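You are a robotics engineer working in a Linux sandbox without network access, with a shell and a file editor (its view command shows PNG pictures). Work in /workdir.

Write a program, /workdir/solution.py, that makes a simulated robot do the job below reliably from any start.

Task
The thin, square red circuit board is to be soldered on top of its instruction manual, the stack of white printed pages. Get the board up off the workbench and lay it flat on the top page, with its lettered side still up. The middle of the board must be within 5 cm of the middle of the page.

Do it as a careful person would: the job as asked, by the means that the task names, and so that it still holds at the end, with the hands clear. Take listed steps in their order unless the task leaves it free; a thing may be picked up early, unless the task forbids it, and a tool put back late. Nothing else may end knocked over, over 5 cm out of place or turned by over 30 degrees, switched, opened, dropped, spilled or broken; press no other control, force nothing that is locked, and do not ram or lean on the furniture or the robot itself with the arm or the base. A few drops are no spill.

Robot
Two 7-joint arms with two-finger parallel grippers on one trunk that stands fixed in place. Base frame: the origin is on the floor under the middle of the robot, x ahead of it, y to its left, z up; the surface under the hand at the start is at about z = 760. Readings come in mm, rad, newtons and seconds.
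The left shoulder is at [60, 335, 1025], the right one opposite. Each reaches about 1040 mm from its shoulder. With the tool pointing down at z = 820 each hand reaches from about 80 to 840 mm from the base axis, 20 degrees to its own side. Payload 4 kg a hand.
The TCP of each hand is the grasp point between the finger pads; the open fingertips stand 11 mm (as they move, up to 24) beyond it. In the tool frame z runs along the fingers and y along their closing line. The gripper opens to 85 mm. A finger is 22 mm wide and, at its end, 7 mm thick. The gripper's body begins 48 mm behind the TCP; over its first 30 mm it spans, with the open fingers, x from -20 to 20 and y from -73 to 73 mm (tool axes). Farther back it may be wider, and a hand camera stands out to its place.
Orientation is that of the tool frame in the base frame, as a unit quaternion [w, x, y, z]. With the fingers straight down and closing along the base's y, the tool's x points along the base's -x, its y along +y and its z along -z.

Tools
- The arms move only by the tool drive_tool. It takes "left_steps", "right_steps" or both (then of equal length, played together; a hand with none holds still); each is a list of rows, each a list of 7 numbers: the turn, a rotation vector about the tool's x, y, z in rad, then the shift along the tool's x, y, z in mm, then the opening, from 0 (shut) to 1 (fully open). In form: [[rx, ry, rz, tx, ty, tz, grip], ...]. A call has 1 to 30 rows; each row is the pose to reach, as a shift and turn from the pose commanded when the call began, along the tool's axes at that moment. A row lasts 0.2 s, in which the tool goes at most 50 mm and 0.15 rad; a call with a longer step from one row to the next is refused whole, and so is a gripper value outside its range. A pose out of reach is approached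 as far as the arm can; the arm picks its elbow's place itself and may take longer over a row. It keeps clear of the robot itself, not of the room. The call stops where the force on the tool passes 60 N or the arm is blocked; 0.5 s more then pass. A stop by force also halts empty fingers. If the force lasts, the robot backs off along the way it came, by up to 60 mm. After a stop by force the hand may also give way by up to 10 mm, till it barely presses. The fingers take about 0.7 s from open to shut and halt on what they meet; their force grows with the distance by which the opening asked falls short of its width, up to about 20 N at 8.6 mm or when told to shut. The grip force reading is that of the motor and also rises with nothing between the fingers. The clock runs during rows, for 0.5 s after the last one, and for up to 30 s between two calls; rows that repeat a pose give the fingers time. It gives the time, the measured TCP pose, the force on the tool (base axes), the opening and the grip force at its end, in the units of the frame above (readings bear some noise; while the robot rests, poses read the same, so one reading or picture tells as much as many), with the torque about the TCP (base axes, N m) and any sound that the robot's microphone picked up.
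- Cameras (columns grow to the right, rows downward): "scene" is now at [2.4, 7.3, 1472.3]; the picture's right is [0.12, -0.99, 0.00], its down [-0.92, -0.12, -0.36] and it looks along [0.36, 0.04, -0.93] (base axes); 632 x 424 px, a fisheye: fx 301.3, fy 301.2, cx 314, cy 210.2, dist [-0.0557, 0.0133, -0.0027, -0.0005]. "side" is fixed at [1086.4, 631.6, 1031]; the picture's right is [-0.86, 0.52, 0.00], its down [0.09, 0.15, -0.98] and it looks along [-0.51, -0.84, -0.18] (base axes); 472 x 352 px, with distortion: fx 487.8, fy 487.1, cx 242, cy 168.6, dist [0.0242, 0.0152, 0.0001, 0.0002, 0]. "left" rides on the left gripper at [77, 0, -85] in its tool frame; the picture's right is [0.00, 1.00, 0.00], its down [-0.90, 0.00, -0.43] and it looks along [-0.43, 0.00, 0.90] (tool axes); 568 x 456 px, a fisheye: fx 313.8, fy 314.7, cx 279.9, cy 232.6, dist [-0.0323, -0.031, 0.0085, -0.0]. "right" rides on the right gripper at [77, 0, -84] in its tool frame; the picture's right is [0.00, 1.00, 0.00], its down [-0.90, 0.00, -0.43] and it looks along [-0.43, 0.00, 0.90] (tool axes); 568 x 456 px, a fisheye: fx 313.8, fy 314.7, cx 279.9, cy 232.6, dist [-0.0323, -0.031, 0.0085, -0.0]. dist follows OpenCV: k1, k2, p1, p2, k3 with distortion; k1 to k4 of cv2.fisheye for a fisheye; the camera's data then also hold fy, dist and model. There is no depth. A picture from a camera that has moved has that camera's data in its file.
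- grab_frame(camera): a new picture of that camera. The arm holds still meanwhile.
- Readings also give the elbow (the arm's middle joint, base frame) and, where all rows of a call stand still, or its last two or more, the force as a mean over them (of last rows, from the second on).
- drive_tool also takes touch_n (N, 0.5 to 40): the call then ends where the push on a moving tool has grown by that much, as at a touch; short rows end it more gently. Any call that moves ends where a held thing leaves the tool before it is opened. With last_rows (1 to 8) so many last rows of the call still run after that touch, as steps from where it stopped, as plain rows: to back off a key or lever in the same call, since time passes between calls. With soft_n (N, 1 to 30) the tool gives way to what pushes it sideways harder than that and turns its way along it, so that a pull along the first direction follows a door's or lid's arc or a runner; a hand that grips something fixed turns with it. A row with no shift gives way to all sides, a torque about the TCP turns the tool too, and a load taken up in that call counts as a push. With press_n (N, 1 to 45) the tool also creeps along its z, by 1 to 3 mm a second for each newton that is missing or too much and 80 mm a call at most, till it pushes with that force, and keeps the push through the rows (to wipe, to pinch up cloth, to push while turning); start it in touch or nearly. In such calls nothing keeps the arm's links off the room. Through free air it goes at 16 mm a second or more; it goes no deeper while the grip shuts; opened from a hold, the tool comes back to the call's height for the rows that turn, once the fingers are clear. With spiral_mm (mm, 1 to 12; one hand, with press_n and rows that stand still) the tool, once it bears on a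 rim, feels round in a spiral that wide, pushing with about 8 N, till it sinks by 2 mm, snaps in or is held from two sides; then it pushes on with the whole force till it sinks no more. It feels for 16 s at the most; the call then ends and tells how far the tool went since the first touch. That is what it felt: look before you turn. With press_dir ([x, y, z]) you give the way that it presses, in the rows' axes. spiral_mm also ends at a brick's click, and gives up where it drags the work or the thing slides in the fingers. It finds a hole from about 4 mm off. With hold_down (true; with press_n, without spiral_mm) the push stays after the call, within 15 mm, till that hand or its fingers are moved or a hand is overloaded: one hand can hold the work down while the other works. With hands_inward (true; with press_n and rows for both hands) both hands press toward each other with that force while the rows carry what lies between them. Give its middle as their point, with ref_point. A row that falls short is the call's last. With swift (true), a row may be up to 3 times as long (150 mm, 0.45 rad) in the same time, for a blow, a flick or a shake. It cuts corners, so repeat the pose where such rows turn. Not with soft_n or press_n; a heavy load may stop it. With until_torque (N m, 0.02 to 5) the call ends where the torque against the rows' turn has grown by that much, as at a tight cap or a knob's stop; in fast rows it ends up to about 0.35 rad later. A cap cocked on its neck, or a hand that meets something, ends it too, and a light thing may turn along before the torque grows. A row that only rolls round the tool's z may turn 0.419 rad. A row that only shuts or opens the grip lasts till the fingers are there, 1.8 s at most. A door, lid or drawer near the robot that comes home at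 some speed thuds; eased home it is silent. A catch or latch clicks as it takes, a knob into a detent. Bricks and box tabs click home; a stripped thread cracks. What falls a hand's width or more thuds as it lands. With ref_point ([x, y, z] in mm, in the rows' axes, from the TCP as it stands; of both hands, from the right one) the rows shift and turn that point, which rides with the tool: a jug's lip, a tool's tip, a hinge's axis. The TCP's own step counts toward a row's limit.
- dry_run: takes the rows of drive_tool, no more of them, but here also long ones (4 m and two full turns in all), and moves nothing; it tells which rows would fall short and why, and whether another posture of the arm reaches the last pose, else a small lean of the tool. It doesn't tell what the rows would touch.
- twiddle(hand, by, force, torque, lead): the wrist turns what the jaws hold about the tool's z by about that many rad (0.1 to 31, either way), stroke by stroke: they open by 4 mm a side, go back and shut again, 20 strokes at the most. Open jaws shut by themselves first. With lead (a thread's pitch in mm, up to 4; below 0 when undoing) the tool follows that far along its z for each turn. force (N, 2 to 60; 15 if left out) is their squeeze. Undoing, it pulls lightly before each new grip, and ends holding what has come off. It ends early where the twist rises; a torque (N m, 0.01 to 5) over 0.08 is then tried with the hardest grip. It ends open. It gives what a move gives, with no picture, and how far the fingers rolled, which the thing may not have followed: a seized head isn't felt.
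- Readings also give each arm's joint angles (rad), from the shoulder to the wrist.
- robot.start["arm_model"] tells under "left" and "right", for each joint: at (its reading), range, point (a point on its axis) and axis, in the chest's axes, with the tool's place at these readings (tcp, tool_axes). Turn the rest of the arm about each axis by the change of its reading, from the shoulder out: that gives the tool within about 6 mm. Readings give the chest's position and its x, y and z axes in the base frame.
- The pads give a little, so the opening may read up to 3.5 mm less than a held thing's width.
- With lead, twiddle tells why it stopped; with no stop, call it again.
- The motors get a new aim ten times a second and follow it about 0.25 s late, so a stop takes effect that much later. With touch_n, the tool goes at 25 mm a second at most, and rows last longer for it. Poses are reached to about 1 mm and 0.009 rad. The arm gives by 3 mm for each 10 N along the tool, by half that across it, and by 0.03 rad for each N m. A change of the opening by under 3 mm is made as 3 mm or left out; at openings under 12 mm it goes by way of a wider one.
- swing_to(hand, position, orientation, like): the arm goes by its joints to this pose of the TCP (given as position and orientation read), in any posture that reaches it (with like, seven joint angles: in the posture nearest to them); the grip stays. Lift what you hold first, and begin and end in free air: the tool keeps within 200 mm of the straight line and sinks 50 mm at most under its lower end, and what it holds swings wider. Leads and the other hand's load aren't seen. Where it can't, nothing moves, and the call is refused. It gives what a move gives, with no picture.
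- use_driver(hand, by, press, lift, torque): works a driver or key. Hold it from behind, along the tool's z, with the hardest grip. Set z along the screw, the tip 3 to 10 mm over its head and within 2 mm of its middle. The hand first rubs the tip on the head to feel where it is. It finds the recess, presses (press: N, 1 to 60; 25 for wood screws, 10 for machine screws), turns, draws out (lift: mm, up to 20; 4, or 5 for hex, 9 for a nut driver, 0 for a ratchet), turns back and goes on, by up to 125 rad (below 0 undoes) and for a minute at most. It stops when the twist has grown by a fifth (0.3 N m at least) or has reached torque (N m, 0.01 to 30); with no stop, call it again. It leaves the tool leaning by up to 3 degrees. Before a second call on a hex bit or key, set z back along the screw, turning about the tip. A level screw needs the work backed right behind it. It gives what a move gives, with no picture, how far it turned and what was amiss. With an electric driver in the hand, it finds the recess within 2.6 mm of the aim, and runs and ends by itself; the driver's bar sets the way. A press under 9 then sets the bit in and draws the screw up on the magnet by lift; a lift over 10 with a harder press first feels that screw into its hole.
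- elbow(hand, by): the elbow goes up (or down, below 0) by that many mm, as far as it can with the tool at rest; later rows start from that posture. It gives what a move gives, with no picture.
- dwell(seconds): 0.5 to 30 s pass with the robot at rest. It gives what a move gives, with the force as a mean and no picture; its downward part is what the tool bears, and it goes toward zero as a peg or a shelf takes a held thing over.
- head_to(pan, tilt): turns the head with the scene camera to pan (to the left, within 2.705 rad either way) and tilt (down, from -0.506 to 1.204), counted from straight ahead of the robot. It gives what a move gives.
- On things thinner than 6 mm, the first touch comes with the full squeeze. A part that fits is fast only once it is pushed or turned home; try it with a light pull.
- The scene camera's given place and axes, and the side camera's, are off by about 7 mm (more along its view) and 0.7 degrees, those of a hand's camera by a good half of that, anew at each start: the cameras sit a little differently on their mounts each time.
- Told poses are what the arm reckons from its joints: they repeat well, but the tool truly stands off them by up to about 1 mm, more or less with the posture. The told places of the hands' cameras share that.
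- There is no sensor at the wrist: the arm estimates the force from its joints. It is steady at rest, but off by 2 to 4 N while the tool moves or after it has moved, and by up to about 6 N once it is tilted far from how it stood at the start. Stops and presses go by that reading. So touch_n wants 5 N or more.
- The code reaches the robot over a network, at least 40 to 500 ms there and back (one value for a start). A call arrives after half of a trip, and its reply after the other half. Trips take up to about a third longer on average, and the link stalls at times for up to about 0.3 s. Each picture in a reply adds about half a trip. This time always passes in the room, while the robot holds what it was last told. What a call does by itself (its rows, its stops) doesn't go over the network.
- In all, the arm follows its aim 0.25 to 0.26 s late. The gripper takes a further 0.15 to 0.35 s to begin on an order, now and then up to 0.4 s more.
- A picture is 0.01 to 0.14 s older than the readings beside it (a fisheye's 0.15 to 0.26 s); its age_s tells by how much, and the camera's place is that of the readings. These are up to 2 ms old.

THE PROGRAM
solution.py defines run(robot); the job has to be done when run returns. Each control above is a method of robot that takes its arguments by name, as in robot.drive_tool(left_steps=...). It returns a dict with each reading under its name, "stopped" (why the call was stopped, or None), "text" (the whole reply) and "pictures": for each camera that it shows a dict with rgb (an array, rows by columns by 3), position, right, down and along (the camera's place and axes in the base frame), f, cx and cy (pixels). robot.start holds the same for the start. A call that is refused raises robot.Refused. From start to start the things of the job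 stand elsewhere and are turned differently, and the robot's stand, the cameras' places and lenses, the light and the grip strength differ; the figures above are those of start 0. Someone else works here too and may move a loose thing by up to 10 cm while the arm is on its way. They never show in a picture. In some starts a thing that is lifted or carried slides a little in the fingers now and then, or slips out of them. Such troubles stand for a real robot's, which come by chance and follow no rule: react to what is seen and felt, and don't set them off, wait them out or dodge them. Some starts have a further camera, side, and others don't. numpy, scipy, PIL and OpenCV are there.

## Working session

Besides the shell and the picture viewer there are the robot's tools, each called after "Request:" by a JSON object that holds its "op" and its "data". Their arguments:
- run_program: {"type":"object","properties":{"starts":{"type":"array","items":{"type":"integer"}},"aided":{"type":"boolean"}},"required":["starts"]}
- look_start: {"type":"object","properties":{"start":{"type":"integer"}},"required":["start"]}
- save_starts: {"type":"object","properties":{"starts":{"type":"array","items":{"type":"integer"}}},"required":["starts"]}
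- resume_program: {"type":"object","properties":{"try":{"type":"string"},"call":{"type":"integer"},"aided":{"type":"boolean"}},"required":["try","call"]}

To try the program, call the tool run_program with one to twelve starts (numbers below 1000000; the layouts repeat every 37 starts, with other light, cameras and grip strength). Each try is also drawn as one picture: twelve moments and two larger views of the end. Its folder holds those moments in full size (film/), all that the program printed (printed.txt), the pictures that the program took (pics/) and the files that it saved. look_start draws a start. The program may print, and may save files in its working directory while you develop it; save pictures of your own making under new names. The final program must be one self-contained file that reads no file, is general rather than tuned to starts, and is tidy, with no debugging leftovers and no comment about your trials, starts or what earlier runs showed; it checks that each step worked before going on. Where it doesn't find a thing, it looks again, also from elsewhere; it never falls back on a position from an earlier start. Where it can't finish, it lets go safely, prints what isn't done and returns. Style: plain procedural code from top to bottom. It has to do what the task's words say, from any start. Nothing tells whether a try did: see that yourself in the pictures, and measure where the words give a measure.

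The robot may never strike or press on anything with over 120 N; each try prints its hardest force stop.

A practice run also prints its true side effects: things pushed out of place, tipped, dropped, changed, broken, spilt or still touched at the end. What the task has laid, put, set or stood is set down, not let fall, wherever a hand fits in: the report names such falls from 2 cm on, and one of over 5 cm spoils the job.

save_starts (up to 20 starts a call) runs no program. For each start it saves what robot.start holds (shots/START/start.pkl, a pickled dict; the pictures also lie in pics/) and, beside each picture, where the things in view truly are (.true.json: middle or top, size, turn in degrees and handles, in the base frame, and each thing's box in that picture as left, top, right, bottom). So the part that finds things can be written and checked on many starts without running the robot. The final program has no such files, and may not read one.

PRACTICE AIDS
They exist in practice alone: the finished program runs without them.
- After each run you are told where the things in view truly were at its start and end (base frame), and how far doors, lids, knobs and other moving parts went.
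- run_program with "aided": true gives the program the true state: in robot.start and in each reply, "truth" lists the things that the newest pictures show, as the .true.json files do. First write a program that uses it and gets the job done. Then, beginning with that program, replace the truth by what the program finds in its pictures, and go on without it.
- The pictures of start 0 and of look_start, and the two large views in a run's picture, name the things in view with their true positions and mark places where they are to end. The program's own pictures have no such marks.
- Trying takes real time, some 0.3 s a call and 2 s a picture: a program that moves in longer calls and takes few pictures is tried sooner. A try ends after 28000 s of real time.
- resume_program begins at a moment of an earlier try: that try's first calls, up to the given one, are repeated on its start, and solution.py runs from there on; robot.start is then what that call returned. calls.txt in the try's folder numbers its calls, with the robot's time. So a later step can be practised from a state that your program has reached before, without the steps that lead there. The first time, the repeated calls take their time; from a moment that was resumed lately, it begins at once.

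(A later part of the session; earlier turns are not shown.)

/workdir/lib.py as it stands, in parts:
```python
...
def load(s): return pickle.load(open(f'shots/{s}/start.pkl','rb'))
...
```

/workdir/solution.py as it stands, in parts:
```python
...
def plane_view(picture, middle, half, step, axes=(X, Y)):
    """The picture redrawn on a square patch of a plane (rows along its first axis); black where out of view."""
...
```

Request:
{"op": "run_program", "data": {"starts": [1999,2000,2001,2002,2003,2004,2005,2006,2007,2008,2009,2010], "aided": false}}

```text
start 1999: the program ran to its end; ended at 153 s after 98 calls; force stops 0; side effects: none; picture: runs/031_start1999/film.png
truly, at the start (base frame, mm): heater board middle [464.0, 216.0, 761.0], turned 163.0 degrees; stack of printed pages middle [795.0, -9.0, 762.0], turned -178.0 degrees; tweezers middle [502.0, 442.0, 765.0], turned -90.0 degrees; tweezer leg middle [498.0, 433.0, 765.0], turned to -0.0 degrees (shut 0.0, open 4.0); black test lead middle [680.0, 358.0, 766.0]; piece of solder wire middle [705.0, -145.0, 760.0], turned -2.0 degrees; red test lead middle [699.0, 366.0, 768.0]; iron rest middle [740.0, -265.0, 793.0], turned -90.0 degrees; brass wool tip cleaner middle [685.0, -345.0, 781.0], turned -90.0 degrees; black parts tray middle [700.0, 200.0, 768.0], turned -90.0 degrees; three-pin header middle [711.0, 197.0, 766.0], turned -6.0 degrees; three-pin header middle [689.0, 175.0, 766.0], turned 31.0 degrees; solder reel middle [771.0, -191.0, 774.0], turned -168.0 degrees; red test probe middle [815.0, 335.0, 766.0], turned 180.0 degrees; multimeter dial middle [822.0, 430.0, 798.0], turned to 0.0 degrees (shut 0.0, open 135.0); black test probe middle [815.0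, 300.0, 766.0], turned 180.0 degrees
truly, at the end (base frame, mm): heater board middle [795.0, -18.0, 766.0], turned 126.0 degrees; stack of printed pages middle [795.0, -9.0, 762.0], turned -178.0 degrees; three-pin header middle [689.0, 175.0, 766.0], turned 31.0 degrees; black parts tray middle [700.0, 200.0, 768.0], turned -90.0 degrees; three-pin header middle [711.0, 197.0, 766.0], turned -6.0 degrees; black test lead middle [680.0, 358.0, 766.0]; red test lead middle [699.0, 366.0, 768.0]; black test probe middle [815.0, 300.0, 766.0], turned 180.0 degrees; instruction page middle [794.0, -12.0, 765.0], its own corners [[930.0, 101.0, 765.0], [650.0, 91.0, 765.0], [658.0, -125.0, 765.0], [938.0, -114.0, 765.0]], 100% lying open; red test probe middle [815.0, 335.0, 766.0], turned 180.0 degrees; instruction page middle [801.0, -13.0, 765.0], its own corners [[937.0, 99.0, 765.0], [658.0, 91.0, 765.0], [664.0, -125.0, 765.0], [944.0, -117.0, 765.0]], 100% lying open; near crocodile clip middle [912.0, 123.0, 844.0], turned to -0.0 degrees (shut -70.0, open 70.0); near clip jaw middle [916.0, 120.0, 855.0], turned to -0.0 degrees (shut 0.0, open 22.0); piece of solder wire middle [705.0, -145.0, 760.0], turned -2.0 degrees; near arm link middle [917.0, 135.0, 822.0], turned to -0.0 degrees (shut -60.0, open 60.0); solder reel middle [771.0, -191.0, 774.0], turned -168.0 degrees
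truly, parts that move: tweezer leg turns from 0 (shut) to 4 (open) degrees: -0 at the start, -0 to -0 on the way, -0 at the end; multimeter dial turns from 0 (shut) to 135 (open) degrees: 0 at the start, 0 to 0 on the way, 0 at the end; hot plate switch slides from 0 (shut) to 12 (open) mm: 0 at the start, 0 to 0 on the way, 0 at the end; near clip jaw turns from 0 (shut) to 22 (open) degrees: -0 at the start, -0 to -0 on the way, -0 at the end; near crocodile clip turns from -70 (shut) to 70 (open) degrees: -0 at the start, -0 to -0 on the way, -0 at the end; near arm link turns from -60 (shut) to 60 (open) degrees: -0 at the start, -0 to -0 on the way, -0 at the end; cross bar turns from -90 (shut) to 90 (open) degrees: 0 at the start, 0 to 0 on the way, 0 at the end; magnifier arm turns from -50 (shut) to 50 (open) degrees: -0 at the start, -0 to -0 on the way, -0 at the end
The board lies on the middle of the top page.

start 2000: the program ran to its end; ended at 126 s after 84 calls; force stops 0; side effects: none; picture: runs/031_start2000/film.png
truly, at the start (base frame, mm): heater board middle [460.0, -101.0, 761.0], turned 97.0 degrees; stack of printed pages middle [795.0, -59.0, 762.0], turned -178.0 degrees; black parts tray middle [700.0, 150.0, 768.0], turned -90.0 degrees; piece of solder wire middle [705.0, -195.0, 760.0], turned -2.0 degrees; brass wool tip cleaner middle [685.0, -395.0, 781.0], turned -90.0 degrees; black test lead middle [680.0, 308.0, 766.0]; iron rest middle [740.0, -315.0, 793.0], turned -90.0 degrees; tweezers middle [502.0, 392.0, 765.0], turned -90.0 degrees; tweezer leg middle [498.0, 383.0, 765.0], turned to -0.0 degrees (shut 0.0, open 4.0); red test lead middle [699.0, 316.0, 768.0]; solder reel middle [771.0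, -241.0, 774.0], turned -168.0 degrees; solder wick reel middle [683.0, -506.0, 764.0], turned -80.0 degrees; black test probe middle [815.0, 250.0, 766.0], turned 180.0 degrees; red test probe middle [815.0, 285.0, 766.0], turned 180.0 degrees; instruction page middle [792.0, -61.0, 765.0], its own corners [[927.0, 52.0, 765.0], [648.0, 41.0, 765.0], [657.0, -175.0, 765.0], [936.0, -164.0, 765.0]], 100% lying open; instruction page middle [799.0, -63.0, 765.0], its own corners [[935.0, 50.0, 765.0], [655.0, 41.0, 765.0], [663.0, -175.0, 765.0], [942.0, -166.0, 765.0]], 100% lying open
truly, at the end (base frame, mm): heater board middle [795.0, -59.0, 766.0], turned 58.0 degrees; stack of printed pages middle [795.0, -59.0, 762.0], turned -178.0 degrees; piece of solder wire middle [705.0, -195.0, 760.0], turned -2.0 degrees; iron rest middle [740.0, -315.0, 793.0], turned -90.0 degrees; brass wool tip cleaner middle [685.0, -395.0, 781.0], turned -90.0 degrees; solder reel middle [771.0, -241.0, 774.0], turned -168.0 degrees; instruction page middle [793.0, -61.0, 765.0], its own corners [[928.0, 52.0, 765.0], [649.0, 41.0, 765.0], [657.0, -175.0, 765.0], [937.0, -163.0, 765.0]], 100% lying open; instruction page middle [799.0, -62.0, 765.0], its own corners [[935.0, 50.0, 765.0], [656.0, 41.0, 765.0], [663.0, -175.0, 765.0], [942.0, -165.0, 765.0]], 100% lying open; solder wick reel middle [683.0, -506.0, 764.0], turned -80.0 degrees; three-pin header middle [689.0, 125.0, 766.0], turned 31.0 degrees; two-pin header middle [714.0, 125.0, 766.0], turned -90.0 degrees; three-pin header middle [711.0, 147.0, 766.0], turned -6.0 degrees; black parts tray middle [700.0, 150.0, 768.0], turned -90.0 degrees; two-pin header middle [686.0, 173.0, 766.0], turned -43.0 degrees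; two-pin header middle [711.0, 176.0, 766.0], turned -80.0 degrees; near clip jaw middle [916.0, 70.0, 855.0], turned to -0.0 degrees (shut 0.0, open 22.0)
truly, parts that move: tweezer leg turns from 0 (shut) to 4 (open) degrees: -0 at the start, -0 to -0 on the way, -0 at the end; multimeter dial turns from 0 (shut) to 135 (open) degrees: 0 at the start, 0 to 0 on the way, 0 at the end; hot plate switch slides from 0 (shut) to 12 (open) mm: 0 at the start, 0 to 0 on the way, 0 at the end; near clip jaw turns from 0 (shut) to 22 (open) degrees: -0 at the start, -0 to -0 on the way, -0 at the end; near crocodile clip turns from -70 (shut) to 70 (open) degrees: -0 at the start, -0 to -0 on the way, -0 at the end; near arm link turns from -60 (shut) to 60 (open) degrees: -0 at the start, -0 to -0 on the way, -0 at the end; cross bar turns from -90 (shut) to 90 (open) degrees: 0 at the start, 0 to 0 on the way, 0 at the end
The board lies on the middle of the top page.

start 2001: the program ran to its end; ended at 150 s after 90 calls; force stops 0; side effects: none; picture: runs/031_start2001/film.png
truly, at the start (base frame, mm): heater board middle [523.0, 97.0, 761.0], turned 114.0 degrees; stack of printed pages middle [795.0, -10.0, 762.0], turned -178.0 degrees; brass wool tip cleaner middle [685.0, -345.0, 781.0], turned -90.0 degrees; piece of solder wire middle [705.0, -145.0, 760.0], turned -2.0 degrees; iron rest middle [740.0, -265.0, 793.0], turned -90.0 degrees; solder reel middle [771.0, -191.0, 774.0], turned -168.0 degrees; solder wick reel middle [683.0, -456.0, 764.0], turned -80.0 degrees; tweezer leg middle [498.0, 432.0, 765.0], turned to -0.0 degrees (shut 0.0, open 4.0); tweezers middle [502.0, 442.0, 765.0], turned -90.0 degrees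; two-pin header middle [686.0, 223.0, 766.0], turned -43.0 degrees; black test lead middle [680.0, 358.0, 766.0]; three-pin header middle [689.0, 175.0, 766.0], turned 31.0 degrees; black parts tray middle [700.0, 200.0, 768.0], turned -90.0 degrees; two-pin header middle [711.0, 226.0, 766.0], turned -80.0 degrees; three-pin header middle [711.0, 197.0, 766.0], turned -6.0 degrees; red test lead middle [699.0, 366.0, 768.0]
truly, at the end (base frame, mm): heater board middle [797.0, -14.0, 766.0], turned 126.0 degrees; stack of printed pages middle [795.0, -10.0, 762.0], turned -178.0 degrees; three-pin header middle [689.0, 175.0, 766.0], turned 31.0 degrees; black parts tray middle [700.0, 200.0, 768.0], turned -90.0 degrees; two-pin header middle [686.0, 223.0, 766.0], turned -43.0 degrees; two-pin header middle [714.0, 175.0, 766.0], turned -90.0 degrees; three-pin header middle [711.0, 197.0, 766.0], turned -6.0 degrees; two-pin header middle [711.0, 226.0, 766.0], turned -80.0 degrees; black test lead middle [680.0, 358.0, 766.0]; red test lead middle [699.0, 366.0, 768.0]; black test probe middle [815.0, 300.0, 766.0], turned 180.0 degrees; red test probe middle [815.0, 335.0, 766.0], turned 180.0 degrees; instruction page middle [793.0, -12.0, 765.0], its own corners [[928.0, 102.0, 765.0], [648.0, 89.0, 765.0], [658.0, -126.0, 765.0], [937.0, -114.0, 765.0]], 100% lying open; near crocodile clip middle [912.0, 123.0, 844.0], turned to -0.0 degrees (shut -70.0, open 70.0); near clip jaw middle [916.0, 119.0, 855.0], turned to -0.0 degrees (shut 0.0, open 22.0); instruction page middle [799.0, -13.0, 765.0], its own corners [[935.0, 100.0, 765.0], [656.0, 89.0, 765.0], [664.0, -126.0, 765.0], [943.0, -116.0, 765.0]], 100% lying open
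truly, parts that move: tweezer leg turns from 0 (shut) to 4 (open) degrees: -0 at the start, -0 to -0 on the way, -0 at the end; near crocodile clip turns from -70 (shut) to 70 (open) degrees: -0 at the start, -0 to -0 on the way, -0 at the end; hot plate switch slides from 0 (shut) to 12 (open) mm: 0 at the start, 0 to 0 on the way, 0 at the end; near clip jaw turns from 0 (shut) to 22 (open) degrees: -0 at the start, -0 to -0 on the way, -0 at the end; near arm link turns from -60 (shut) to 60 (open) degrees: -0 at the start, -0 to -0 on the way, -0 at the end
The board lies on the middle of the top page.

start 2002: the program ran to its end; ended at 151 s after 91 calls; force stops 0; side effects: none; picture: runs/031_start2002/film.png
truly, at the start (base frame, mm): heater board middle [426.0, -242.0, 761.0], turned -177.0 degrees; stack of printed pages middle [745.0, -59.0, 762.0], turned -178.0 degrees; three-pin header middle [639.0, 125.0, 766.0], turned 31.0 degrees; black parts tray middle [650.0, 150.0, 768.0], turned -90.0 degrees; three-pin header middle [661.0, 147.0, 766.0], turned -6.0 degrees; black test lead middle [630.0, 308.0, 766.0]; brass wool tip cleaner middle [635.0, -395.0, 781.0], turned -90.0 degrees; red test lead middle [649.0, 316.0, 768.0]; black test probe middle [765.0, 250.0, 766.0], turned 180.0 degrees; solder wick reel middle [633.0, -506.0, 764.0], turned -80.0 degrees; iron rest middle [690.0, -315.0, 793.0], turned -90.0 degrees; tweezers middle [452.0, 392.0, 765.0], turned -90.0 degrees; red test probe middle [765.0, 285.0, 766.0], turned 180.0 degrees; instruction page middle [742.0, -61.0, 765.0], its own corners [[877.0, 52.0, 765.0], [598.0, 41.0, 765.0], [607.0, -175.0, 765.0], [886.0, -164.0, 765.0]], 100%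 lying open; tweezer leg middle [448.0, 383.0, 765.0], turned to -0.0 degrees (shut 0.0, open 4.0); instruction page middle [749.0, -63.0, 765.0], its own corners [[885.0, 50.0, 765.0], [605.0, 41.0, 765.0], [613.0, -175.0, 765.0], [892.0, -166.0, 765.0]], 100% lying open
truly, at the end (base frame, mm): heater board middle [748.0, -60.0, 766.0], turned 147.0 degrees; stack of printed pages middle [745.0, -59.0, 762.0], turned -178.0 degrees; piece of solder wire middle [655.0, -195.0, 760.0], turned -2.0 degrees; iron rest middle [690.0, -315.0, 793.0], turned -90.0 degrees; brass wool tip cleaner middle [635.0, -395.0, 781.0], turned -90.0 degrees; solder reel middle [721.0, -241.0, 774.0], turned -168.0 degrees; instruction page middle [744.0, -61.0, 765.0], its own corners [[879.0, 53.0, 765.0], [600.0, 42.0, 765.0], [608.0, -174.0, 765.0], [887.0, -163.0, 765.0]], 100% lying open; instruction page middle [750.0, -62.0, 765.0], its own corners [[886.0, 50.0, 765.0], [607.0, 42.0, 765.0], [614.0, -174.0, 765.0], [893.0, -165.0, 765.0]], 100% lying open; solder wick reel middle [633.0, -506.0, 764.0], turned -80.0 degrees; three-pin header middle [639.0, 125.0, 766.0], turned 31.0 degrees; two-pin header middle [664.0, 125.0, 766.0], turned -90.0 degrees; three-pin header middle [661.0, 147.0, 766.0], turned -6.0 degrees; black parts tray middle [650.0, 150.0, 768.0], turned -90.0 degrees; two-pin header middle [636.0, 173.0, 766.0], turned -43.0 degrees; soldering iron middle [870.0, -284.0, 771.0], turned -90.0 degrees; two-pin header middle [661.0, 176.0, 766.0], turned -80.0 degrees
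truly, parts that move: tweezer leg turns from 0 (shut) to 4 (open) degrees: -0 at the start, -0 to -0 on the way, -0 at the end; multimeter dial turns from 0 (shut) to 135 (open) degrees: 0 at the start, 0 to 0 on the way, 0 at the end; near clip jaw turns from 0 (shut) to 22 (open) degrees: -0 at the start, -0 to -0 on the way, -0 at the end; near crocodile clip turns from -70 (shut) to 70 (open) degrees: -0 at the start, -0 to -0 on the way, -0 at the end; near arm link turns from -60 (shut) to 60 (open) degrees: -0 at the start, -0 to -0 on the way, -0 at the end
The board lies on the middle of the top page.

start 2003: the program ran to its end; ended at 129 s after 90 calls; force stops 0; side effects: none; picture: runs/031_start2003/film.png
truly, at the start (base frame, mm): heater board middle [487.0, 98.0, 761.0], turned 21.0 degrees; stack of printed pages middle [795.0, -10.0, 762.0], turned -178.0 degrees; tweezers middle [502.0, 442.0, 765.0], turned -90.0 degrees; tweezer leg middle [498.0, 432.0, 765.0], turned to -0.0 degrees (shut 0.0, open 4.0); black test lead middle [680.0, 358.0, 766.0]; black parts tray middle [700.0, 200.0, 768.0], turned -90.0 degrees; three-pin header middle [689.0, 175.0, 766.0], turned 31.0 degrees; red test lead middle [699.0, 366.0, 768.0]; three-pin header middle [711.0, 197.0, 766.0], turned -6.0 degrees; piece of solder wire middle [705.0, -145.0, 760.0], turned -2.0 degrees; black test probe middle [815.0, 300.0, 766.0], turned 180.0 degrees; red test probe middle [815.0, 335.0, 766.0], turned 180.0 degrees; brass wool tip cleaner middle [685.0, -345.0, 781.0], turned -90.0 degrees; iron rest middle [740.0, -265.0, 793.0], turned -90.0 degrees; multimeter dial middle [822.0, 430.0, 798.0], turned to 0.0 degrees (shut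 0.0, open 135.0); solder reel middle [771.0, -191.0, 774.0], turned -168.0 degrees
truly, at the end (base frame, mm): heater board middle [798.0, -9.0, 766.0], turned 35.0 degrees; stack of printed pages middle [795.0, -10.0, 762.0], turned -178.0 degrees; black parts tray middle [700.0, 200.0, 768.0], turned -90.0 degrees; three-pin header middle [711.0, 197.0, 766.0], turned -6.0 degrees; black test lead middle [680.0, 358.0, 766.0]; red test lead middle [699.0, 366.0, 768.0]; black test probe middle [815.0, 300.0, 766.0], turned 180.0 degrees; red test probe middle [815.0, 335.0, 766.0], turned 180.0 degrees; instruction page middle [793.0, -12.0, 765.0], its own corners [[928.0, 102.0, 765.0], [649.0, 90.0, 765.0], [658.0, -126.0, 765.0], [937.0, -114.0, 765.0]], 100% lying open; near crocodile clip middle [912.0, 123.0, 844.0], turned to -0.0 degrees (shut -70.0, open 70.0); near clip jaw middle [916.0, 119.0, 855.0], turned to -0.0 degrees (shut 0.0, open 22.0); instruction page middle [800.0, -13.0, 765.0], its own corners [[935.0, 100.0, 765.0], [656.0, 90.0, 765.0], [664.0, -126.0, 765.0], [943.0, -116.0, 765.0]], 100% lying open; near arm link middle [917.0, 135.0, 822.0], turned to -0.0 degrees (shut -60.0, open 60.0); piece of solder wire middle [705.0, -145.0, 760.0], turned -2.0 degrees; solder reel middle [771.0, -191.0, 774.0], turned -168.0 degrees; tweezers middle [502.0, 442.0, 765.0], turned -90.0 degrees
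truly, parts that move: tweezer leg turns from 0 (shut) to 4 (open) degrees: -0 at the start, -0 to -0 on the way, -0 at the end; multimeter dial turns from 0 (shut) to 135 (open) degrees: 0 at the start, 0 to 0 on the way, 0 at the end; hot plate switch slides from 0 (shut) to 12 (open) mm: 0 at the start, 0 to 0 on the way, 0 at the end; near crocodile clip turns from -70 (shut) to 70 (open) degrees: -0 at the start, -0 to -0 on the way, -0 at the end; near clip jaw turns from 0 (shut) to 22 (open) degrees: -0 at the start, -0 to -0 on the way, -0 at the end; near arm link turns from -60 (shut) to 60 (open) degrees: -0 at the start, -0 to -0 on the way, -0 at the end; cross bar turns from -90 (shut) to 90 (open) degrees: 0 at the start, 0 to 0 on the way, 0 at the end; magnifier arm turns from -50 (shut) to 50 (open) degrees: -0 at the start, -0 to -0 on the way, -0 at the end
The board lies on the middle of the top page.

start 2004: the program ran to its end; ended at 188 s after 107 calls; force stops 0; side effects: none; picture: runs/031_start2004/film.png
truly, at the start (base frame, mm): heater board middle [493.0, -123.0, 761.0], turned -89.0 degrees; stack of printed pages middle [745.0, -59.0, 762.0], turned -178.0 degrees; brass wool tip cleaner middle [635.0, -395.0, 781.0], turned -90.0 degrees; iron rest middle [690.0, -315.0, 793.0], turned -90.0 degrees; piece of solder wire middle [655.0, -195.0, 760.0], turned -2.0 degrees; solder reel middle [721.0, -241.0, 774.0], turned -168.0 degrees; solder wick reel middle [633.0, -506.0, 764.0], turned -80.0 degrees; three-pin header middle [639.0, 125.0, 766.0], turned 31.0 degrees; two-pin header middle [636.0, 173.0, 766.0], turned -43.0 degrees; black parts tray middle [650.0, 150.0, 768.0], turned -90.0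 degrees; two-pin header middle [664.0, 125.0, 766.0], turned -90.0 degrees; three-pin header middle [661.0, 147.0, 766.0], turned -6.0 degrees; instruction page middle [742.0, -61.0, 765.0], its own corners [[877.0, 52.0, 765.0], [598.0, 41.0, 765.0], [607.0, -175.0, 765.0], [886.0, -164.0, 765.0]], 100% lying open; instruction page middle [749.0, -63.0, 765.0], its own corners [[885.0, 50.0, 765.0], [605.0, 41.0, 765.0], [613.0, -175.0, 765.0], [892.0, -166.0, 765.0]], 100% lying open; two-pin header middle [661.0, 176.0, 766.0], turned -80.0 degrees; soldering iron middle [870.0, -284.0, 771.0], turned -90.0 degrees
truly, at the end (base frame, mm): heater board middle [744.0, -57.0, 766.0], turned -122.0 degrees; stack of printed pages middle [745.0, -59.0, 762.0], turned -178.0 degrees; piece of solder wire middle [655.0, -195.0, 760.0], turned -2.0 degrees; iron rest middle [690.0, -315.0, 793.0], turned -90.0 degrees; solder reel middle [721.0, -241.0, 774.0], turned -168.0 degrees; brass wool tip cleaner middle [635.0, -395.0, 781.0], turned -90.0 degrees; instruction page middle [743.0, -61.0, 765.0], its own corners [[878.0, 52.0, 765.0], [599.0, 41.0, 765.0], [607.0, -174.0, 765.0], [886.0, -164.0, 765.0]], 100% lying open; instruction page middle [749.0, -62.0, 765.0], its own corners [[885.0, 50.0, 765.0], [606.0, 41.0, 765.0], [613.0, -175.0, 765.0], [892.0, -166.0, 765.0]], 100% lying open; solder wick reel middle [633.0, -506.0, 764.0], turned -80.0 degrees; three-pin header middle [639.0, 125.0, 766.0], turned 31.0 degrees; two-pin header middle [664.0, 125.0, 766.0], turned -90.0 degrees; three-pin header middle [661.0, 147.0, 766.0], turned -6.0 degrees; black parts tray middle [650.0, 150.0, 768.0], turned -90.0 degrees; two-pin header middle [636.0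, 173.0, 766.0], turned -43.0 degrees; two-pin header middle [661.0, 176.0, 766.0], turned -80.0 degrees; soldering iron middle [870.0, -284.0, 771.0], turned -90.0 degrees
truly, parts that move: tweezer leg turns from 0 (shut) to 4 (open) degrees: -0 at the start, -0 to -0 on the way, -0 at the end; multimeter dial turns from 0 (shut) to 135 (open) degrees: 0 at the start, 0 to 0 on the way, 0 at the end; hot plate switch slides from 0 (shut) to 12 (open) mm: 0 at the start, 0 to 0 on the way, 0 at the end; near clip jaw turns from 0 (shut) to 22 (open) degrees: -0 at the start, -0 to -0 on the way, -0 at the end; near crocodile clip turns from -70 (shut) to 70 (open) degrees: -0 at the start, -0 to -0 on the way, -0 at the end; near arm link turns from -60 (shut) to 60 (open) degrees: -0 at the start, -0 to -0 on the way, -0 at the end
The board lies on the middle of the top page.

start 2005: the program ran to its end; ended at 134 s after 82 calls; force stops 0; side effects: none; picture: runs/031_start2005/film.png
truly, at the start (base frame, mm): heater board middle [481.0, 180.0, 761.0], turned 17.0 degrees; stack of printed pages middle [745.0, -10.0, 762.0], turned -178.0 degrees; black test lead middle [630.0, 358.0, 766.0]; red test lead middle [649.0, 366.0, 768.0]; tweezers middle [452.0, 442.0, 765.0], turned -90.0 degrees; tweezer leg middle [448.0, 432.0, 765.0], turned to -0.0 degrees (shut 0.0, open 4.0); black parts tray middle [650.0, 200.0, 768.0], turned -90.0 degrees; three-pin header middle [661.0, 197.0, 766.0], turned -6.0 degrees; three-pin header middle [639.0, 175.0, 766.0], turned 31.0 degrees; black test probe middle [765.0, 300.0, 766.0], turned 180.0 degrees; red test probe middle [765.0, 335.0, 766.0], turned 180.0 degrees; piece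 of solder wire middle [655.0, -145.0, 760.0], turned -2.0 degrees; multimeter dial middle [772.0, 430.0, 798.0], turned to 0.0 degrees (shut 0.0, open 135.0); iron rest middle [690.0, -265.0, 793.0], turned -90.0 degrees; brass wool tip cleaner middle [635.0, -345.0, 781.0], turned -90.0 degrees; multimeter middle [780.0, 430.0, 782.0], turned -90.0 degrees
truly, at the end (base frame, mm): heater board middle [760.0, -41.0, 766.0], turned 40.0 degrees; stack of printed pages middle [745.0, -10.0, 762.0], turned -178.0 degrees; tweezers middle [452.0, 442.0, 765.0], turned -90.0 degrees; tweezer leg middle [448.0, 432.0, 765.0], turned to -0.0 degrees (shut 0.0, open 4.0); brass wool tip cleaner middle [635.0, -345.0, 781.0], turned -90.0 degrees; black test lead middle [630.0, 358.0, 766.0]; red test lead middle [649.0, 366.0, 768.0]; solder wick reel middle [633.0, -456.0, 764.0], turned -80.0 degrees; iron rest middle [690.0, -265.0, 793.0], turned -90.0 degrees; black parts tray middle [650.0, 200.0, 768.0], turned -90.0 degrees; three-pin header middle [639.0, 175.0, 766.0], turned 31.0 degrees; three-pin header middle [661.0, 197.0, 766.0], turned -6.0 degrees; two-pin header middle [664.0, 175.0, 766.0], turned -90.0 degrees; piece of solder wire middle [655.0, -145.0, 760.0], turned -2.0 degrees; flux jar lid middle [650.0, -570.0, 792.0], turned -90.0 degrees; red test probe middle [765.0, 335.0, 766.0], turned 180.0 degrees
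truly, parts that move: tweezer leg turns from 0 (shut) to 4 (open) degrees: -0 at the start, -0 to -0 on the way, -0 at the end; multimeter dial turns from 0 (shut) to 135 (open) degrees: 0 at the start, 0 to 0 on the way, 0 at the end; hot plate switch slides from 0 (shut) to 12 (open) mm: 0 at the start, 0 to 0 on the way, 0 at the end; near clip jaw turns from 0 (shut) to 22 (open) degrees: -0 at the start, -0 to -0 on the way, -0 at the end; near crocodile clip turns from -70 (shut) to 70 (open) degrees: -0 at the start, -0 to -0 on the way, -0 at the end; near arm link turns from -60 (shut) to 60 (open) degrees: -0 at the start, -0 to -0 on the way, -0 at the end; cross bar turns from -90 (shut) to 90 (open) degrees: 0 at the start, 0 to 0 on the way, 0 at the end; magnifier arm turns from -50 (shut) to 50 (open) degrees: -0 at the start, -0 to -0 on the way, -0 at the end
Setback: the board has slipped out of the fingers
The board lies on the middle of the top page.

start 2006: the program ran to its end; ended at 147 s after 92 calls; force stops 0; side effects: none; picture: runs/031_start2006/film.png
truly, at the start (base frame, mm): heater board middle [422.0, 185.0, 761.0], turned -93.0 degrees; stack of printed pages middle [745.0, -10.0, 762.0], turned -178.0 degrees; tweezers middle [452.0, 442.0, 765.0], turned -90.0 degrees; tweezer leg middle [448.0, 432.0, 765.0], turned to -0.0 degrees (shut 0.0, open 4.0); black test lead middle [630.0, 358.0, 766.0]; red test lead middle [649.0, 366.0, 768.0]; black parts tray middle [650.0, 200.0, 768.0], turned -90.0 degrees; three-pin header middle [639.0, 175.0, 766.0], turned 31.0 degrees; red test probe middle [765.0, 335.0, 766.0], turned 180.0 degrees; black test probe middle [765.0, 300.0, 766.0], turned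 180.0 degrees; multimeter dial middle [772.0, 430.0, 798.0], turned to 0.0 degrees (shut 0.0, open 135.0); multimeter middle [780.0, 430.0, 782.0], turned -90.0 degrees; piece of solder wire middle [655.0, -145.0, 760.0], turned -2.0 degrees; nine-volt battery middle [795.0, 520.0, 784.0], turned -75.0 degrees; iron rest middle [690.0, -265.0, 793.0], turned -90.0 degrees; brass wool tip cleaner middle [635.0, -345.0, 781.0], turned -90.0 degrees
truly, at the end (base frame, mm): heater board middle [746.0, -16.0, 766.0], turned -53.0 degrees; stack of printed pages middle [745.0, -10.0, 762.0], turned -178.0 degrees; black parts tray middle [650.0, 200.0, 768.0], turned -90.0 degrees; black test lead middle [630.0, 358.0, 766.0]; red test lead middle [649.0, 366.0, 768.0]; black test probe middle [765.0, 300.0, 766.0], turned 180.0 degrees; instruction page middle [743.0, -13.0, 765.0], its own corners [[878.0, 101.0, 765.0], [599.0, 89.0, 765.0], [608.0, -127.0, 765.0], [888.0, -114.0, 765.0]], 100% lying open; red test probe middle [765.0, 335.0, 766.0], turned 180.0 degrees; instruction page middle [750.0, -14.0, 765.0], its own corners [[885.0, 99.0, 765.0], [606.0, 89.0, 765.0], [614.0, -127.0, 765.0], [893.0, -116.0, 765.0]], 100% lying open; near crocodile clip middle [862.0, 123.0, 844.0], turned to -0.0 degrees (shut -70.0, open 70.0); piece of solder wire middle [655.0, -145.0, 760.0], turned -2.0 degrees; near arm link middle [867.0, 135.0, 822.0], turned to -0.0 degrees (shut -60.0, open 60.0); solder reel middle [721.0, -191.0, 774.0], turned -168.0 degrees; iron rest middle [690.0, -265.0, 793.0], turned -90.0 degrees; tweezers middle [452.0, 442.0, 765.0], turned -90.0 degrees; tweezer leg middle [448.0, 432.0, 765.0], turned to -0.0 degrees (shut 0.0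, open 4.0)
truly, parts that move: tweezer leg turns from 0 (shut) to 4 (open) degrees: -0 at the start, -0 to -0 on the way, -0 at the end; multimeter dial turns from 0 (shut) to 135 (open) degrees: 0 at the start, 0 to 0 on the way, 0 at the end; hot plate switch slides from 0 (shut) to 12 (open) mm: 0 at the start, 0 to 0 on the way, 0 at the end; near crocodile clip turns from -70 (shut) to 70 (open) degrees: -0 at the start, -0 to -0 on the way, -0 at the end; near arm link turns from -60 (shut) to 60 (open) degrees: -0 at the start, -0 to -0 on the way, -0 at the end; cross bar turns from -90 (shut) to 90 (open) degrees: 0 at the start, 0 to 0 on the way, 0 at the end; magnifier arm turns from -50 (shut) to 50 (open) degrees: -0 at the start, -0 to -0 on the way, -0 at the end
The board lies on the middle of the top page.

start 2007: the program ran to its end; ended at 184 s after 96 calls; force stops 0; side effects: none; picture: runs/031_start2007/film.png
truly, at the start (base frame, mm): heater board middle [589.0, 122.0, 761.0], turned -24.0 degrees; stack of printed pages middle [795.0, -59.0, 762.0], turned -178.0 degrees; tweezers middle [502.0, 392.0, 765.0], turned -90.0 degrees; tweezer leg middle [498.0, 383.0, 765.0], turned to -0.0 degrees (shut 0.0, open 4.0); black test lead middle [680.0, 308.0, 766.0]; red test lead middle [699.0, 316.0, 768.0]; two-pin header middle [686.0, 173.0, 766.0], turned -43.0 degrees; two-pin header middle [711.0, 176.0, 766.0], turned -80.0 degrees; black parts tray middle [700.0, 150.0, 768.0], turned -90.0 degrees; three-pin header middle [689.0, 125.0, 766.0], turned 31.0 degrees; three-pin header middle [711.0, 147.0, 766.0], turned -6.0 degrees; two-pin header middle [714.0, 125.0, 766.0], turned -90.0 degrees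; red test probe middle [815.0, 285.0, 766.0], turned 180.0 degrees; black test probe middle [815.0, 250.0, 766.0], turned 180.0 degrees; piece of solder wire middle [705.0, -195.0, 760.0], turned -2.0 degrees; multimeter dial middle [822.0, 380.0, 798.0], turned to 0.0 degrees (shut 0.0, open 135.0)
truly, at the end (base frame, mm): heater board middle [790.0, -56.0, 766.0], turned -63.0 degrees; stack of printed pages middle [795.0, -59.0, 762.0], turned -178.0 degrees; three-pin header middle [689.0, 125.0, 766.0], turned 31.0 degrees; two-pin header middle [686.0, 173.0, 766.0], turned -43.0 degrees; black parts tray middle [700.0, 150.0, 768.0], turned -90.0 degrees; three-pin header middle [711.0, 147.0, 766.0], turned -6.0 degrees; two-pin header middle [714.0, 125.0, 766.0], turned -90.0 degrees; two-pin header middle [711.0, 176.0, 766.0], turned -80.0 degrees; black test lead middle [680.0, 308.0, 766.0]; red test lead middle [699.0, 316.0, 768.0]; black test probe middle [815.0, 250.0, 766.0], turned 180.0 degrees; red test probe middle [815.0, 285.0, 766.0], turned 180.0 degrees; instruction page middle [790.0, -60.0, 765.0], its own corners [[926.0, 53.0, 765.0], [646.0, 43.0, 765.0], [654.0, -172.0, 765.0], [933.0, -163.0, 765.0]], 100% lying open; near crocodile clip middle [912.0, 73.0, 844.0], turned to -0.0 degrees (shut -70.0, open 70.0); piece of solder wire middle [705.0, -195.0, 760.0], turned -2.0 degrees; near clip jaw middle [916.0, 70.0, 855.0], turned to -0.0 degrees (shut 0.0, open 22.0)
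truly, parts that move: tweezer leg turns from 0 (shut) to 4 (open) degrees: -0 at the start, -0 to -0 on the way, -0 at the end; multimeter dial turns from 0 (shut) to 135 (open) degrees: 0 at the start, 0 to 0 on the way, 0 at the end; near crocodile clip turns from -70 (shut) to 70 (open) degrees: -0 at the start, -0 to -0 on the way, -0 at the end; near clip jaw turns from 0 (shut) to 22 (open) degrees: -0 at the start, -0 to -0 on the way, -0 at the end; near arm link turns from -60 (shut) to 60 (open) degrees: -0 at the start, -0 to -0 on the way, -0 at the end; cross bar turns from -90 (shut) to 90 (open) degrees: 0 at the start, 0 to 0 on the way, 0 at the end
The board lies on the middle of the top page.

start 2008: the program ran to its end; ended at 140 s after 98 calls; force stops 0; side effects: none; picture: runs/031_start2008/film.png
truly, at the start (base frame, mm): heater board middle [498.0, -24.0, 761.0], turned -22.0 degrees; stack of printed pages middle [845.0, -59.0, 762.0], turned -178.0 degrees; tweezer leg middle [548.0, 383.0, 765.0], turned to -0.0 degrees (shut 0.0, open 4.0); tweezers middle [552.0, 392.0, 765.0], turned -90.0 degrees; black test lead middle [730.0, 308.0, 766.0]; black parts tray middle [750.0, 150.0, 768.0], turned -90.0 degrees; red test lead middle [749.0, 316.0, 768.0]; piece of solder wire middle [755.0, -195.0, 760.0], turned -2.0 degrees; brass wool tip cleaner middle [735.0, -395.0, 781.0], turned -90.0 degrees; iron rest middle [790.0, -315.0, 793.0], turned -90.0 degrees; black test probe middle [865.0, 250.0, 766.0], turned 180.0 degrees; red test probe middle [865.0, 285.0, 766.0], turned 180.0 degrees; solder wick reel middle [733.0, -506.0, 764.0], turned -80.0 degrees; solder reel middle [821.0, -241.0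, 774.0], turned -168.0 degrees
truly, at the end (base frame, mm): heater board middle [840.0, -59.0, 766.0], turned -35.0 degrees; stack of printed pages middle [845.0, -59.0, 762.0], turned -178.0 degrees; piece of solder wire middle [755.0, -195.0, 760.0], turned -2.0 degrees; iron rest middle [790.0, -315.0, 793.0], turned -90.0 degrees; solder reel middle [821.0, -241.0, 774.0], turned -168.0 degrees; brass wool tip cleaner middle [735.0, -395.0, 781.0], turned -90.0 degrees; instruction page middle [842.0, -61.0, 765.0], its own corners [[978.0, 52.0, 765.0], [699.0, 42.0, 765.0], [707.0, -174.0, 765.0], [986.0, -164.0, 765.0]], 100% lying open; instruction page middle [849.0, -62.0, 765.0], its own corners [[985.0, 50.0, 765.0], [706.0, 41.0, 765.0], [713.0, -175.0, 765.0], [992.0, -166.0, 765.0]], 100% lying open; three-pin header middle [739.0, 125.0, 766.0], turned 31.0 degrees; two-pin header middle [764.0, 125.0, 766.0], turned -90.0 degrees; solder wick reel middle [733.0, -506.0, 764.0], turned -80.0 degrees; three-pin header middle [761.0, 147.0, 766.0], turned -6.0 degrees; black parts tray middle [750.0, 150.0, 768.0], turned -90.0 degrees; two-pin header middle [736.0, 173.0, 766.0], turned -43.0 degrees; two-pin header middle [761.0, 176.0, 766.0], turned -80.0 degrees; soldering iron middle [970.0, -284.0, 771.0], turned -90.0 degrees
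truly, parts that move: tweezer leg turns from 0 (shut) to 4 (open) degrees: -0 at the start, -0 to -0 on the way, -0 at the end; multimeter dial turns from 0 (shut) to 135 (open) degrees: 0 at the start, 0 to 0 on the way, 0 at the end; near crocodile clip turns from -70 (shut) to 70 (open) degrees: -0 at the start, -0 to -0 on the way, -0 at the end; hot plate switch slides from 0 (shut) to 12 (open) mm: 0 at the start, 0 to 0 on the way, 0 at the end; near clip jaw turns from 0 (shut) to 22 (open) degrees: -0 at the start, -0 to -0 on the way, -0 at the end; near arm link turns from -60 (shut) to 60 (open) degrees: -0 at the start, -0 to -0 on the way, -0 at the end
The board lies on the middle of the top page.

start 2009: the program ran to its end; ended at 130 s after 90 calls; force stops 0; side effects: none; picture: runs/031_start2009/film.png
truly, at the start (base frame, mm): heater board middle [501.0, -74.0, 761.0], turned 87.0 degrees; stack of printed pages middle [729.0, -39.0, 762.0], turned -8.0 degrees; brass wool tip cleaner middle [685.0, -395.0, 781.0], turned -90.0 degrees; iron rest middle [740.0, -315.0, 793.0], turned -90.0 degrees; piece of solder wire middle [705.0, -195.0, 760.0], turned -2.0 degrees; solder wick reel middle [683.0, -506.0, 764.0], turned -80.0 degrees; solder reel middle [771.0, -241.0, 774.0], turned -168.0 degrees; flux jar lid middle [700.0, -620.0, 792.0], turned -90.0 degrees; tweezer leg middle [498.0, 383.0, 765.0], turned to -0.0 degrees (shut 0.0, open 4.0); two-pin header middle [686.0, 173.0, 766.0], turned -43.0 degrees; tweezers middle [502.0, 392.0, 765.0], turned -90.0 degrees; three-pin header middle [689.0, 125.0, 766.0], turned 31.0 degrees; flux jar middle [700.0, -620.0, 777.0], turned -90.0 degrees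; black parts tray middle [700.0, 150.0, 768.0], turned -90.0 degrees; instruction page middle [725.0, -35.0, 765.0], its own corners [[572.0, -123.0, 765.0], [849.0, -161.0, 765.0], [879.0, 53.0, 765.0], [602.0, 91.0, 765.0]], 100% lying open; instruction page middle [732.0, -37.0, 765.0], its own corners [[579.0, -126.0, 765.0], [856.0, -163.0, 765.0], [884.0, 51.0, 765.0], [607.0, 88.0, 765.0]], 100% lying open
truly, at the end (base frame, mm): heater board middle [730.0, -40.0, 766.0], turned 56.0 degrees; stack of printed pages middle [729.0, -39.0, 762.0], turned -8.0 degrees; piece of solder wire middle [705.0, -195.0, 760.0], turned -2.0 degrees; iron rest middle [740.0, -315.0, 793.0], turned -90.0 degrees; brass wool tip cleaner middle [685.0, -395.0, 781.0], turned -90.0 degrees; solder reel middle [771.0, -241.0, 774.0], turned -168.0 degrees; instruction page middle [725.0, -34.0, 765.0], its own corners [[571.0, -121.0, 765.0], [848.0, -161.0, 765.0], [879.0, 52.0, 765.0], [603.0, 93.0, 765.0]], 100% lying open; instruction page middle [732.0, -37.0, 765.0], its own corners [[578.0, -124.0, 765.0], [855.0, -163.0, 765.0], [885.0, 51.0, 765.0], [609.0, 90.0, 765.0]], 100% lying open; three-pin header middle [689.0, 125.0, 766.0], turned 31.0 degrees; black parts tray middle [700.0, 150.0, 768.0], turned -90.0 degrees; three-pin header middle [711.0, 147.0, 766.0], turned -6.0 degrees; solder wick reel middle [683.0, -506.0, 764.0], turned -80.0 degrees; near clip jaw middle [916.0, 70.0, 855.0], turned to -0.0 degrees (shut 0.0, open 22.0); near crocodile clip middle [912.0, 73.0, 844.0], turned to -0.0 degrees (shut -70.0, open 70.0); soldering iron middle [920.0, -284.0, 771.0], turned -90.0 degrees; black test lead middle [680.0, 308.0, 766.0]
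truly, parts that move: tweezer leg turns from 0 (shut) to 4 (open) degrees: -0 at the start, -0 to -0 on the way, -0 at the end; multimeter dial turns from 0 (shut) to 135 (open) degrees: 0 at the start, 0 to 0 on the way, 0 at the end; hot plate switch slides from 0 (shut) to 12 (open) mm: 0 at the start, 0 to 0 on the way, 0 at the end; near clip jaw turns from 0 (shut) to 22 (open) degrees: -0 at the start, -0 to -0 on the way, -0 at the end; near crocodile clip turns from -70 (shut) to 70 (open) degrees: -0 at the start, -0 to -0 on the way, -0 at the end; near arm link turns from -60 (shut) to 60 (open) degrees: -0 at the start, -0 to -0 on the way, -0 at the end; cross bar turns from -90 (shut) to 90 (open) degrees: 0 at the start, 0 to 0 on the way, 0 at the end
The board lies on the middle of the top page.

start 2010: the program ran to its end; ended at 139 s after 83 calls; force stops 0; side effects: none; picture: runs/031_start2010/film.png
truly, at the start (base frame, mm): heater board middle [491.0, -181.0, 761.0], turned 128.0 degrees; stack of printed pages middle [795.0, 40.0, 762.0], turned -178.0 degrees; three-pin header middle [689.0, 225.0, 766.0], turned 31.0 degrees; black parts tray middle [700.0, 250.0, 768.0], turned -90.0 degrees; instruction page middle [792.0, 39.0, 765.0], its own corners [[927.0, 152.0, 765.0], [648.0, 141.0, 765.0], [657.0, -75.0, 765.0], [936.0, -64.0, 765.0]], 100% lying open; piece of solder wire middle [705.0, -95.0, 760.0], turned -2.0 degrees; instruction page middle [799.0, 37.0, 765.0], its own corners [[935.0, 150.0, 765.0], [655.0, 140.0, 765.0], [663.0, -75.0, 765.0], [942.0, -66.0, 765.0]], 100% lying open; brass wool tip cleaner middle [685.0, -295.0, 781.0], turned -90.0 degrees; solder wick reel middle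 [683.0, -406.0, 764.0], turned -80.0 degrees; black test lead middle [680.0, 408.0, 766.0]; iron rest middle [740.0, -215.0, 793.0], turned -90.0 degrees; red test lead middle [699.0, 416.0, 768.0]; near crocodile clip middle [912.0, 173.0, 844.0], turned to -0.0 degrees (shut -70.0, open 70.0); black test probe middle [815.0, 350.0, 766.0], turned 180.0 degrees; solder reel middle [771.0, -141.0, 774.0], turned -168.0 degrees; near arm link middle [917.0, 185.0, 822.0], turned to -0.0 degrees (shut -60.0, open 60.0)
truly, at the end (base frame, mm): heater board middle [794.0, 41.0, 766.0], turned 146.0 degrees; stack of printed pages middle [795.0, 40.0, 762.0], turned -178.0 degrees; piece of solder wire middle [705.0, -95.0, 760.0], turned -2.0 degrees; iron rest middle [740.0, -215.0, 793.0], turned -90.0 degrees; brass wool tip cleaner middle [685.0, -295.0, 781.0], turned -90.0 degrees; solder reel middle [771.0, -141.0, 774.0], turned -168.0 degrees; instruction page middle [794.0, 40.0, 765.0], its own corners [[930.0, 152.0, 765.0], [651.0, 142.0, 765.0], [658.0, -73.0, 765.0], [937.0, -63.0, 765.0]], 100% lying open; instruction page middle [800.0, 38.0, 765.0], its own corners [[937.0, 150.0, 765.0], [658.0, 142.0, 765.0], [664.0, -74.0, 765.0], [943.0, -66.0, 765.0]], 100% lying open; solder wick reel middle [683.0, -406.0, 764.0], turned -80.0 degrees; three-pin header middle [689.0, 225.0, 766.0], turned 31.0 degrees; three-pin header middle [711.0, 247.0, 766.0], turned -6.0 degrees; black parts tray middle [700.0, 250.0, 768.0], turned -90.0 degrees; two-pin header middle [686.0, 273.0, 766.0], turned -43.0 degrees; two-pin header middle [711.0, 276.0, 766.0], turned -80.0 degrees; soldering iron middle [920.0, -184.0, 771.0], turned -90.0 degrees; near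 crocodile clip middle [912.0, 173.0, 844.0], turned to -0.0 degrees (shut -70.0, open 70.0)
truly, parts that move: near crocodile clip turns from -70 (shut) to 70 (open) degrees: -0 at the start, -0 to -0 on the way, -0 at the end; near arm link turns from -60 (shut) to 60 (open) degrees: -0 at the start, -0 to -0 on the way, -0 at the end; hot plate switch slides from 0 (shut) to 12 (open) mm: 0 at the start, 0 to 0 on the way, 0 at the end; tweezer leg turns from 0 (shut) to 4 (open) degrees: -0 at the start, -0 to -0 on the way, -0 at the end; multimeter dial turns from 0 (shut) to 135 (open) degrees: 0 at the start, 0 to 0 on the way, 0 at the end; hot plate dial turns from 0 (shut) to 240 (open) degrees: 0 at the start, 0 to 0 on the way, 0 at the end
The board lies on the middle of the top page.
```

```bash
cd /workdir && python3 - <<'E'
from PIL import Image, ImageDraw
import glob,json,numpy as np,importlib.util
sp=importlib.util.spec_from_file_location('s','solution.py');S=importlib.util.module_from_spec(sp);sp.loader.exec_module(S)
ends={1999:(795,-18),2000:(795,-59),2001:(797,-14),2002:(748,-60),2003:(798,-9),2004:(744,-57),2005:(760,-41),2006:(746,-16),2007:(790,-56),2008:(840,-59),2009:(730,-40),2010:(794,41)}
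o=Image.new('RGB',(281*6,281*2))
for k,(s,e) in enumerate(ends.items()):
    f=sorted(glob.glob(f'runs/031_start{s}/pics/*.png'))[-1]
    p=json.load(open(f[:-3]+'json')); p={a:(np.array(b) if isinstance(b,list) else b) for a,b in p.items()}
    p['rgb']=np.array(Image.open(f).convert('RGB'))
    v=S.plane_view(p,np.array([*e,766.]),140,1.0)[::-1,::-1]
    i=Image.fromarray(v.clip(0,255).astype('uint8')); ImageDraw.Draw(i).text((4,4),f'{s} {f.split("/")[-1]}',fill='yellow')
    o.paste(i,(281*(k%6),281*(k//6)))
o.save('v_ends.png')
E
md5sum solution.py runs/031_start2005/solution.py
```

```text
1916c10abe6e6848a70423c5a5924393  solution.py
1916c10abe6e6848a70423c5a5924393  runs/031_start2005/solution.py
```

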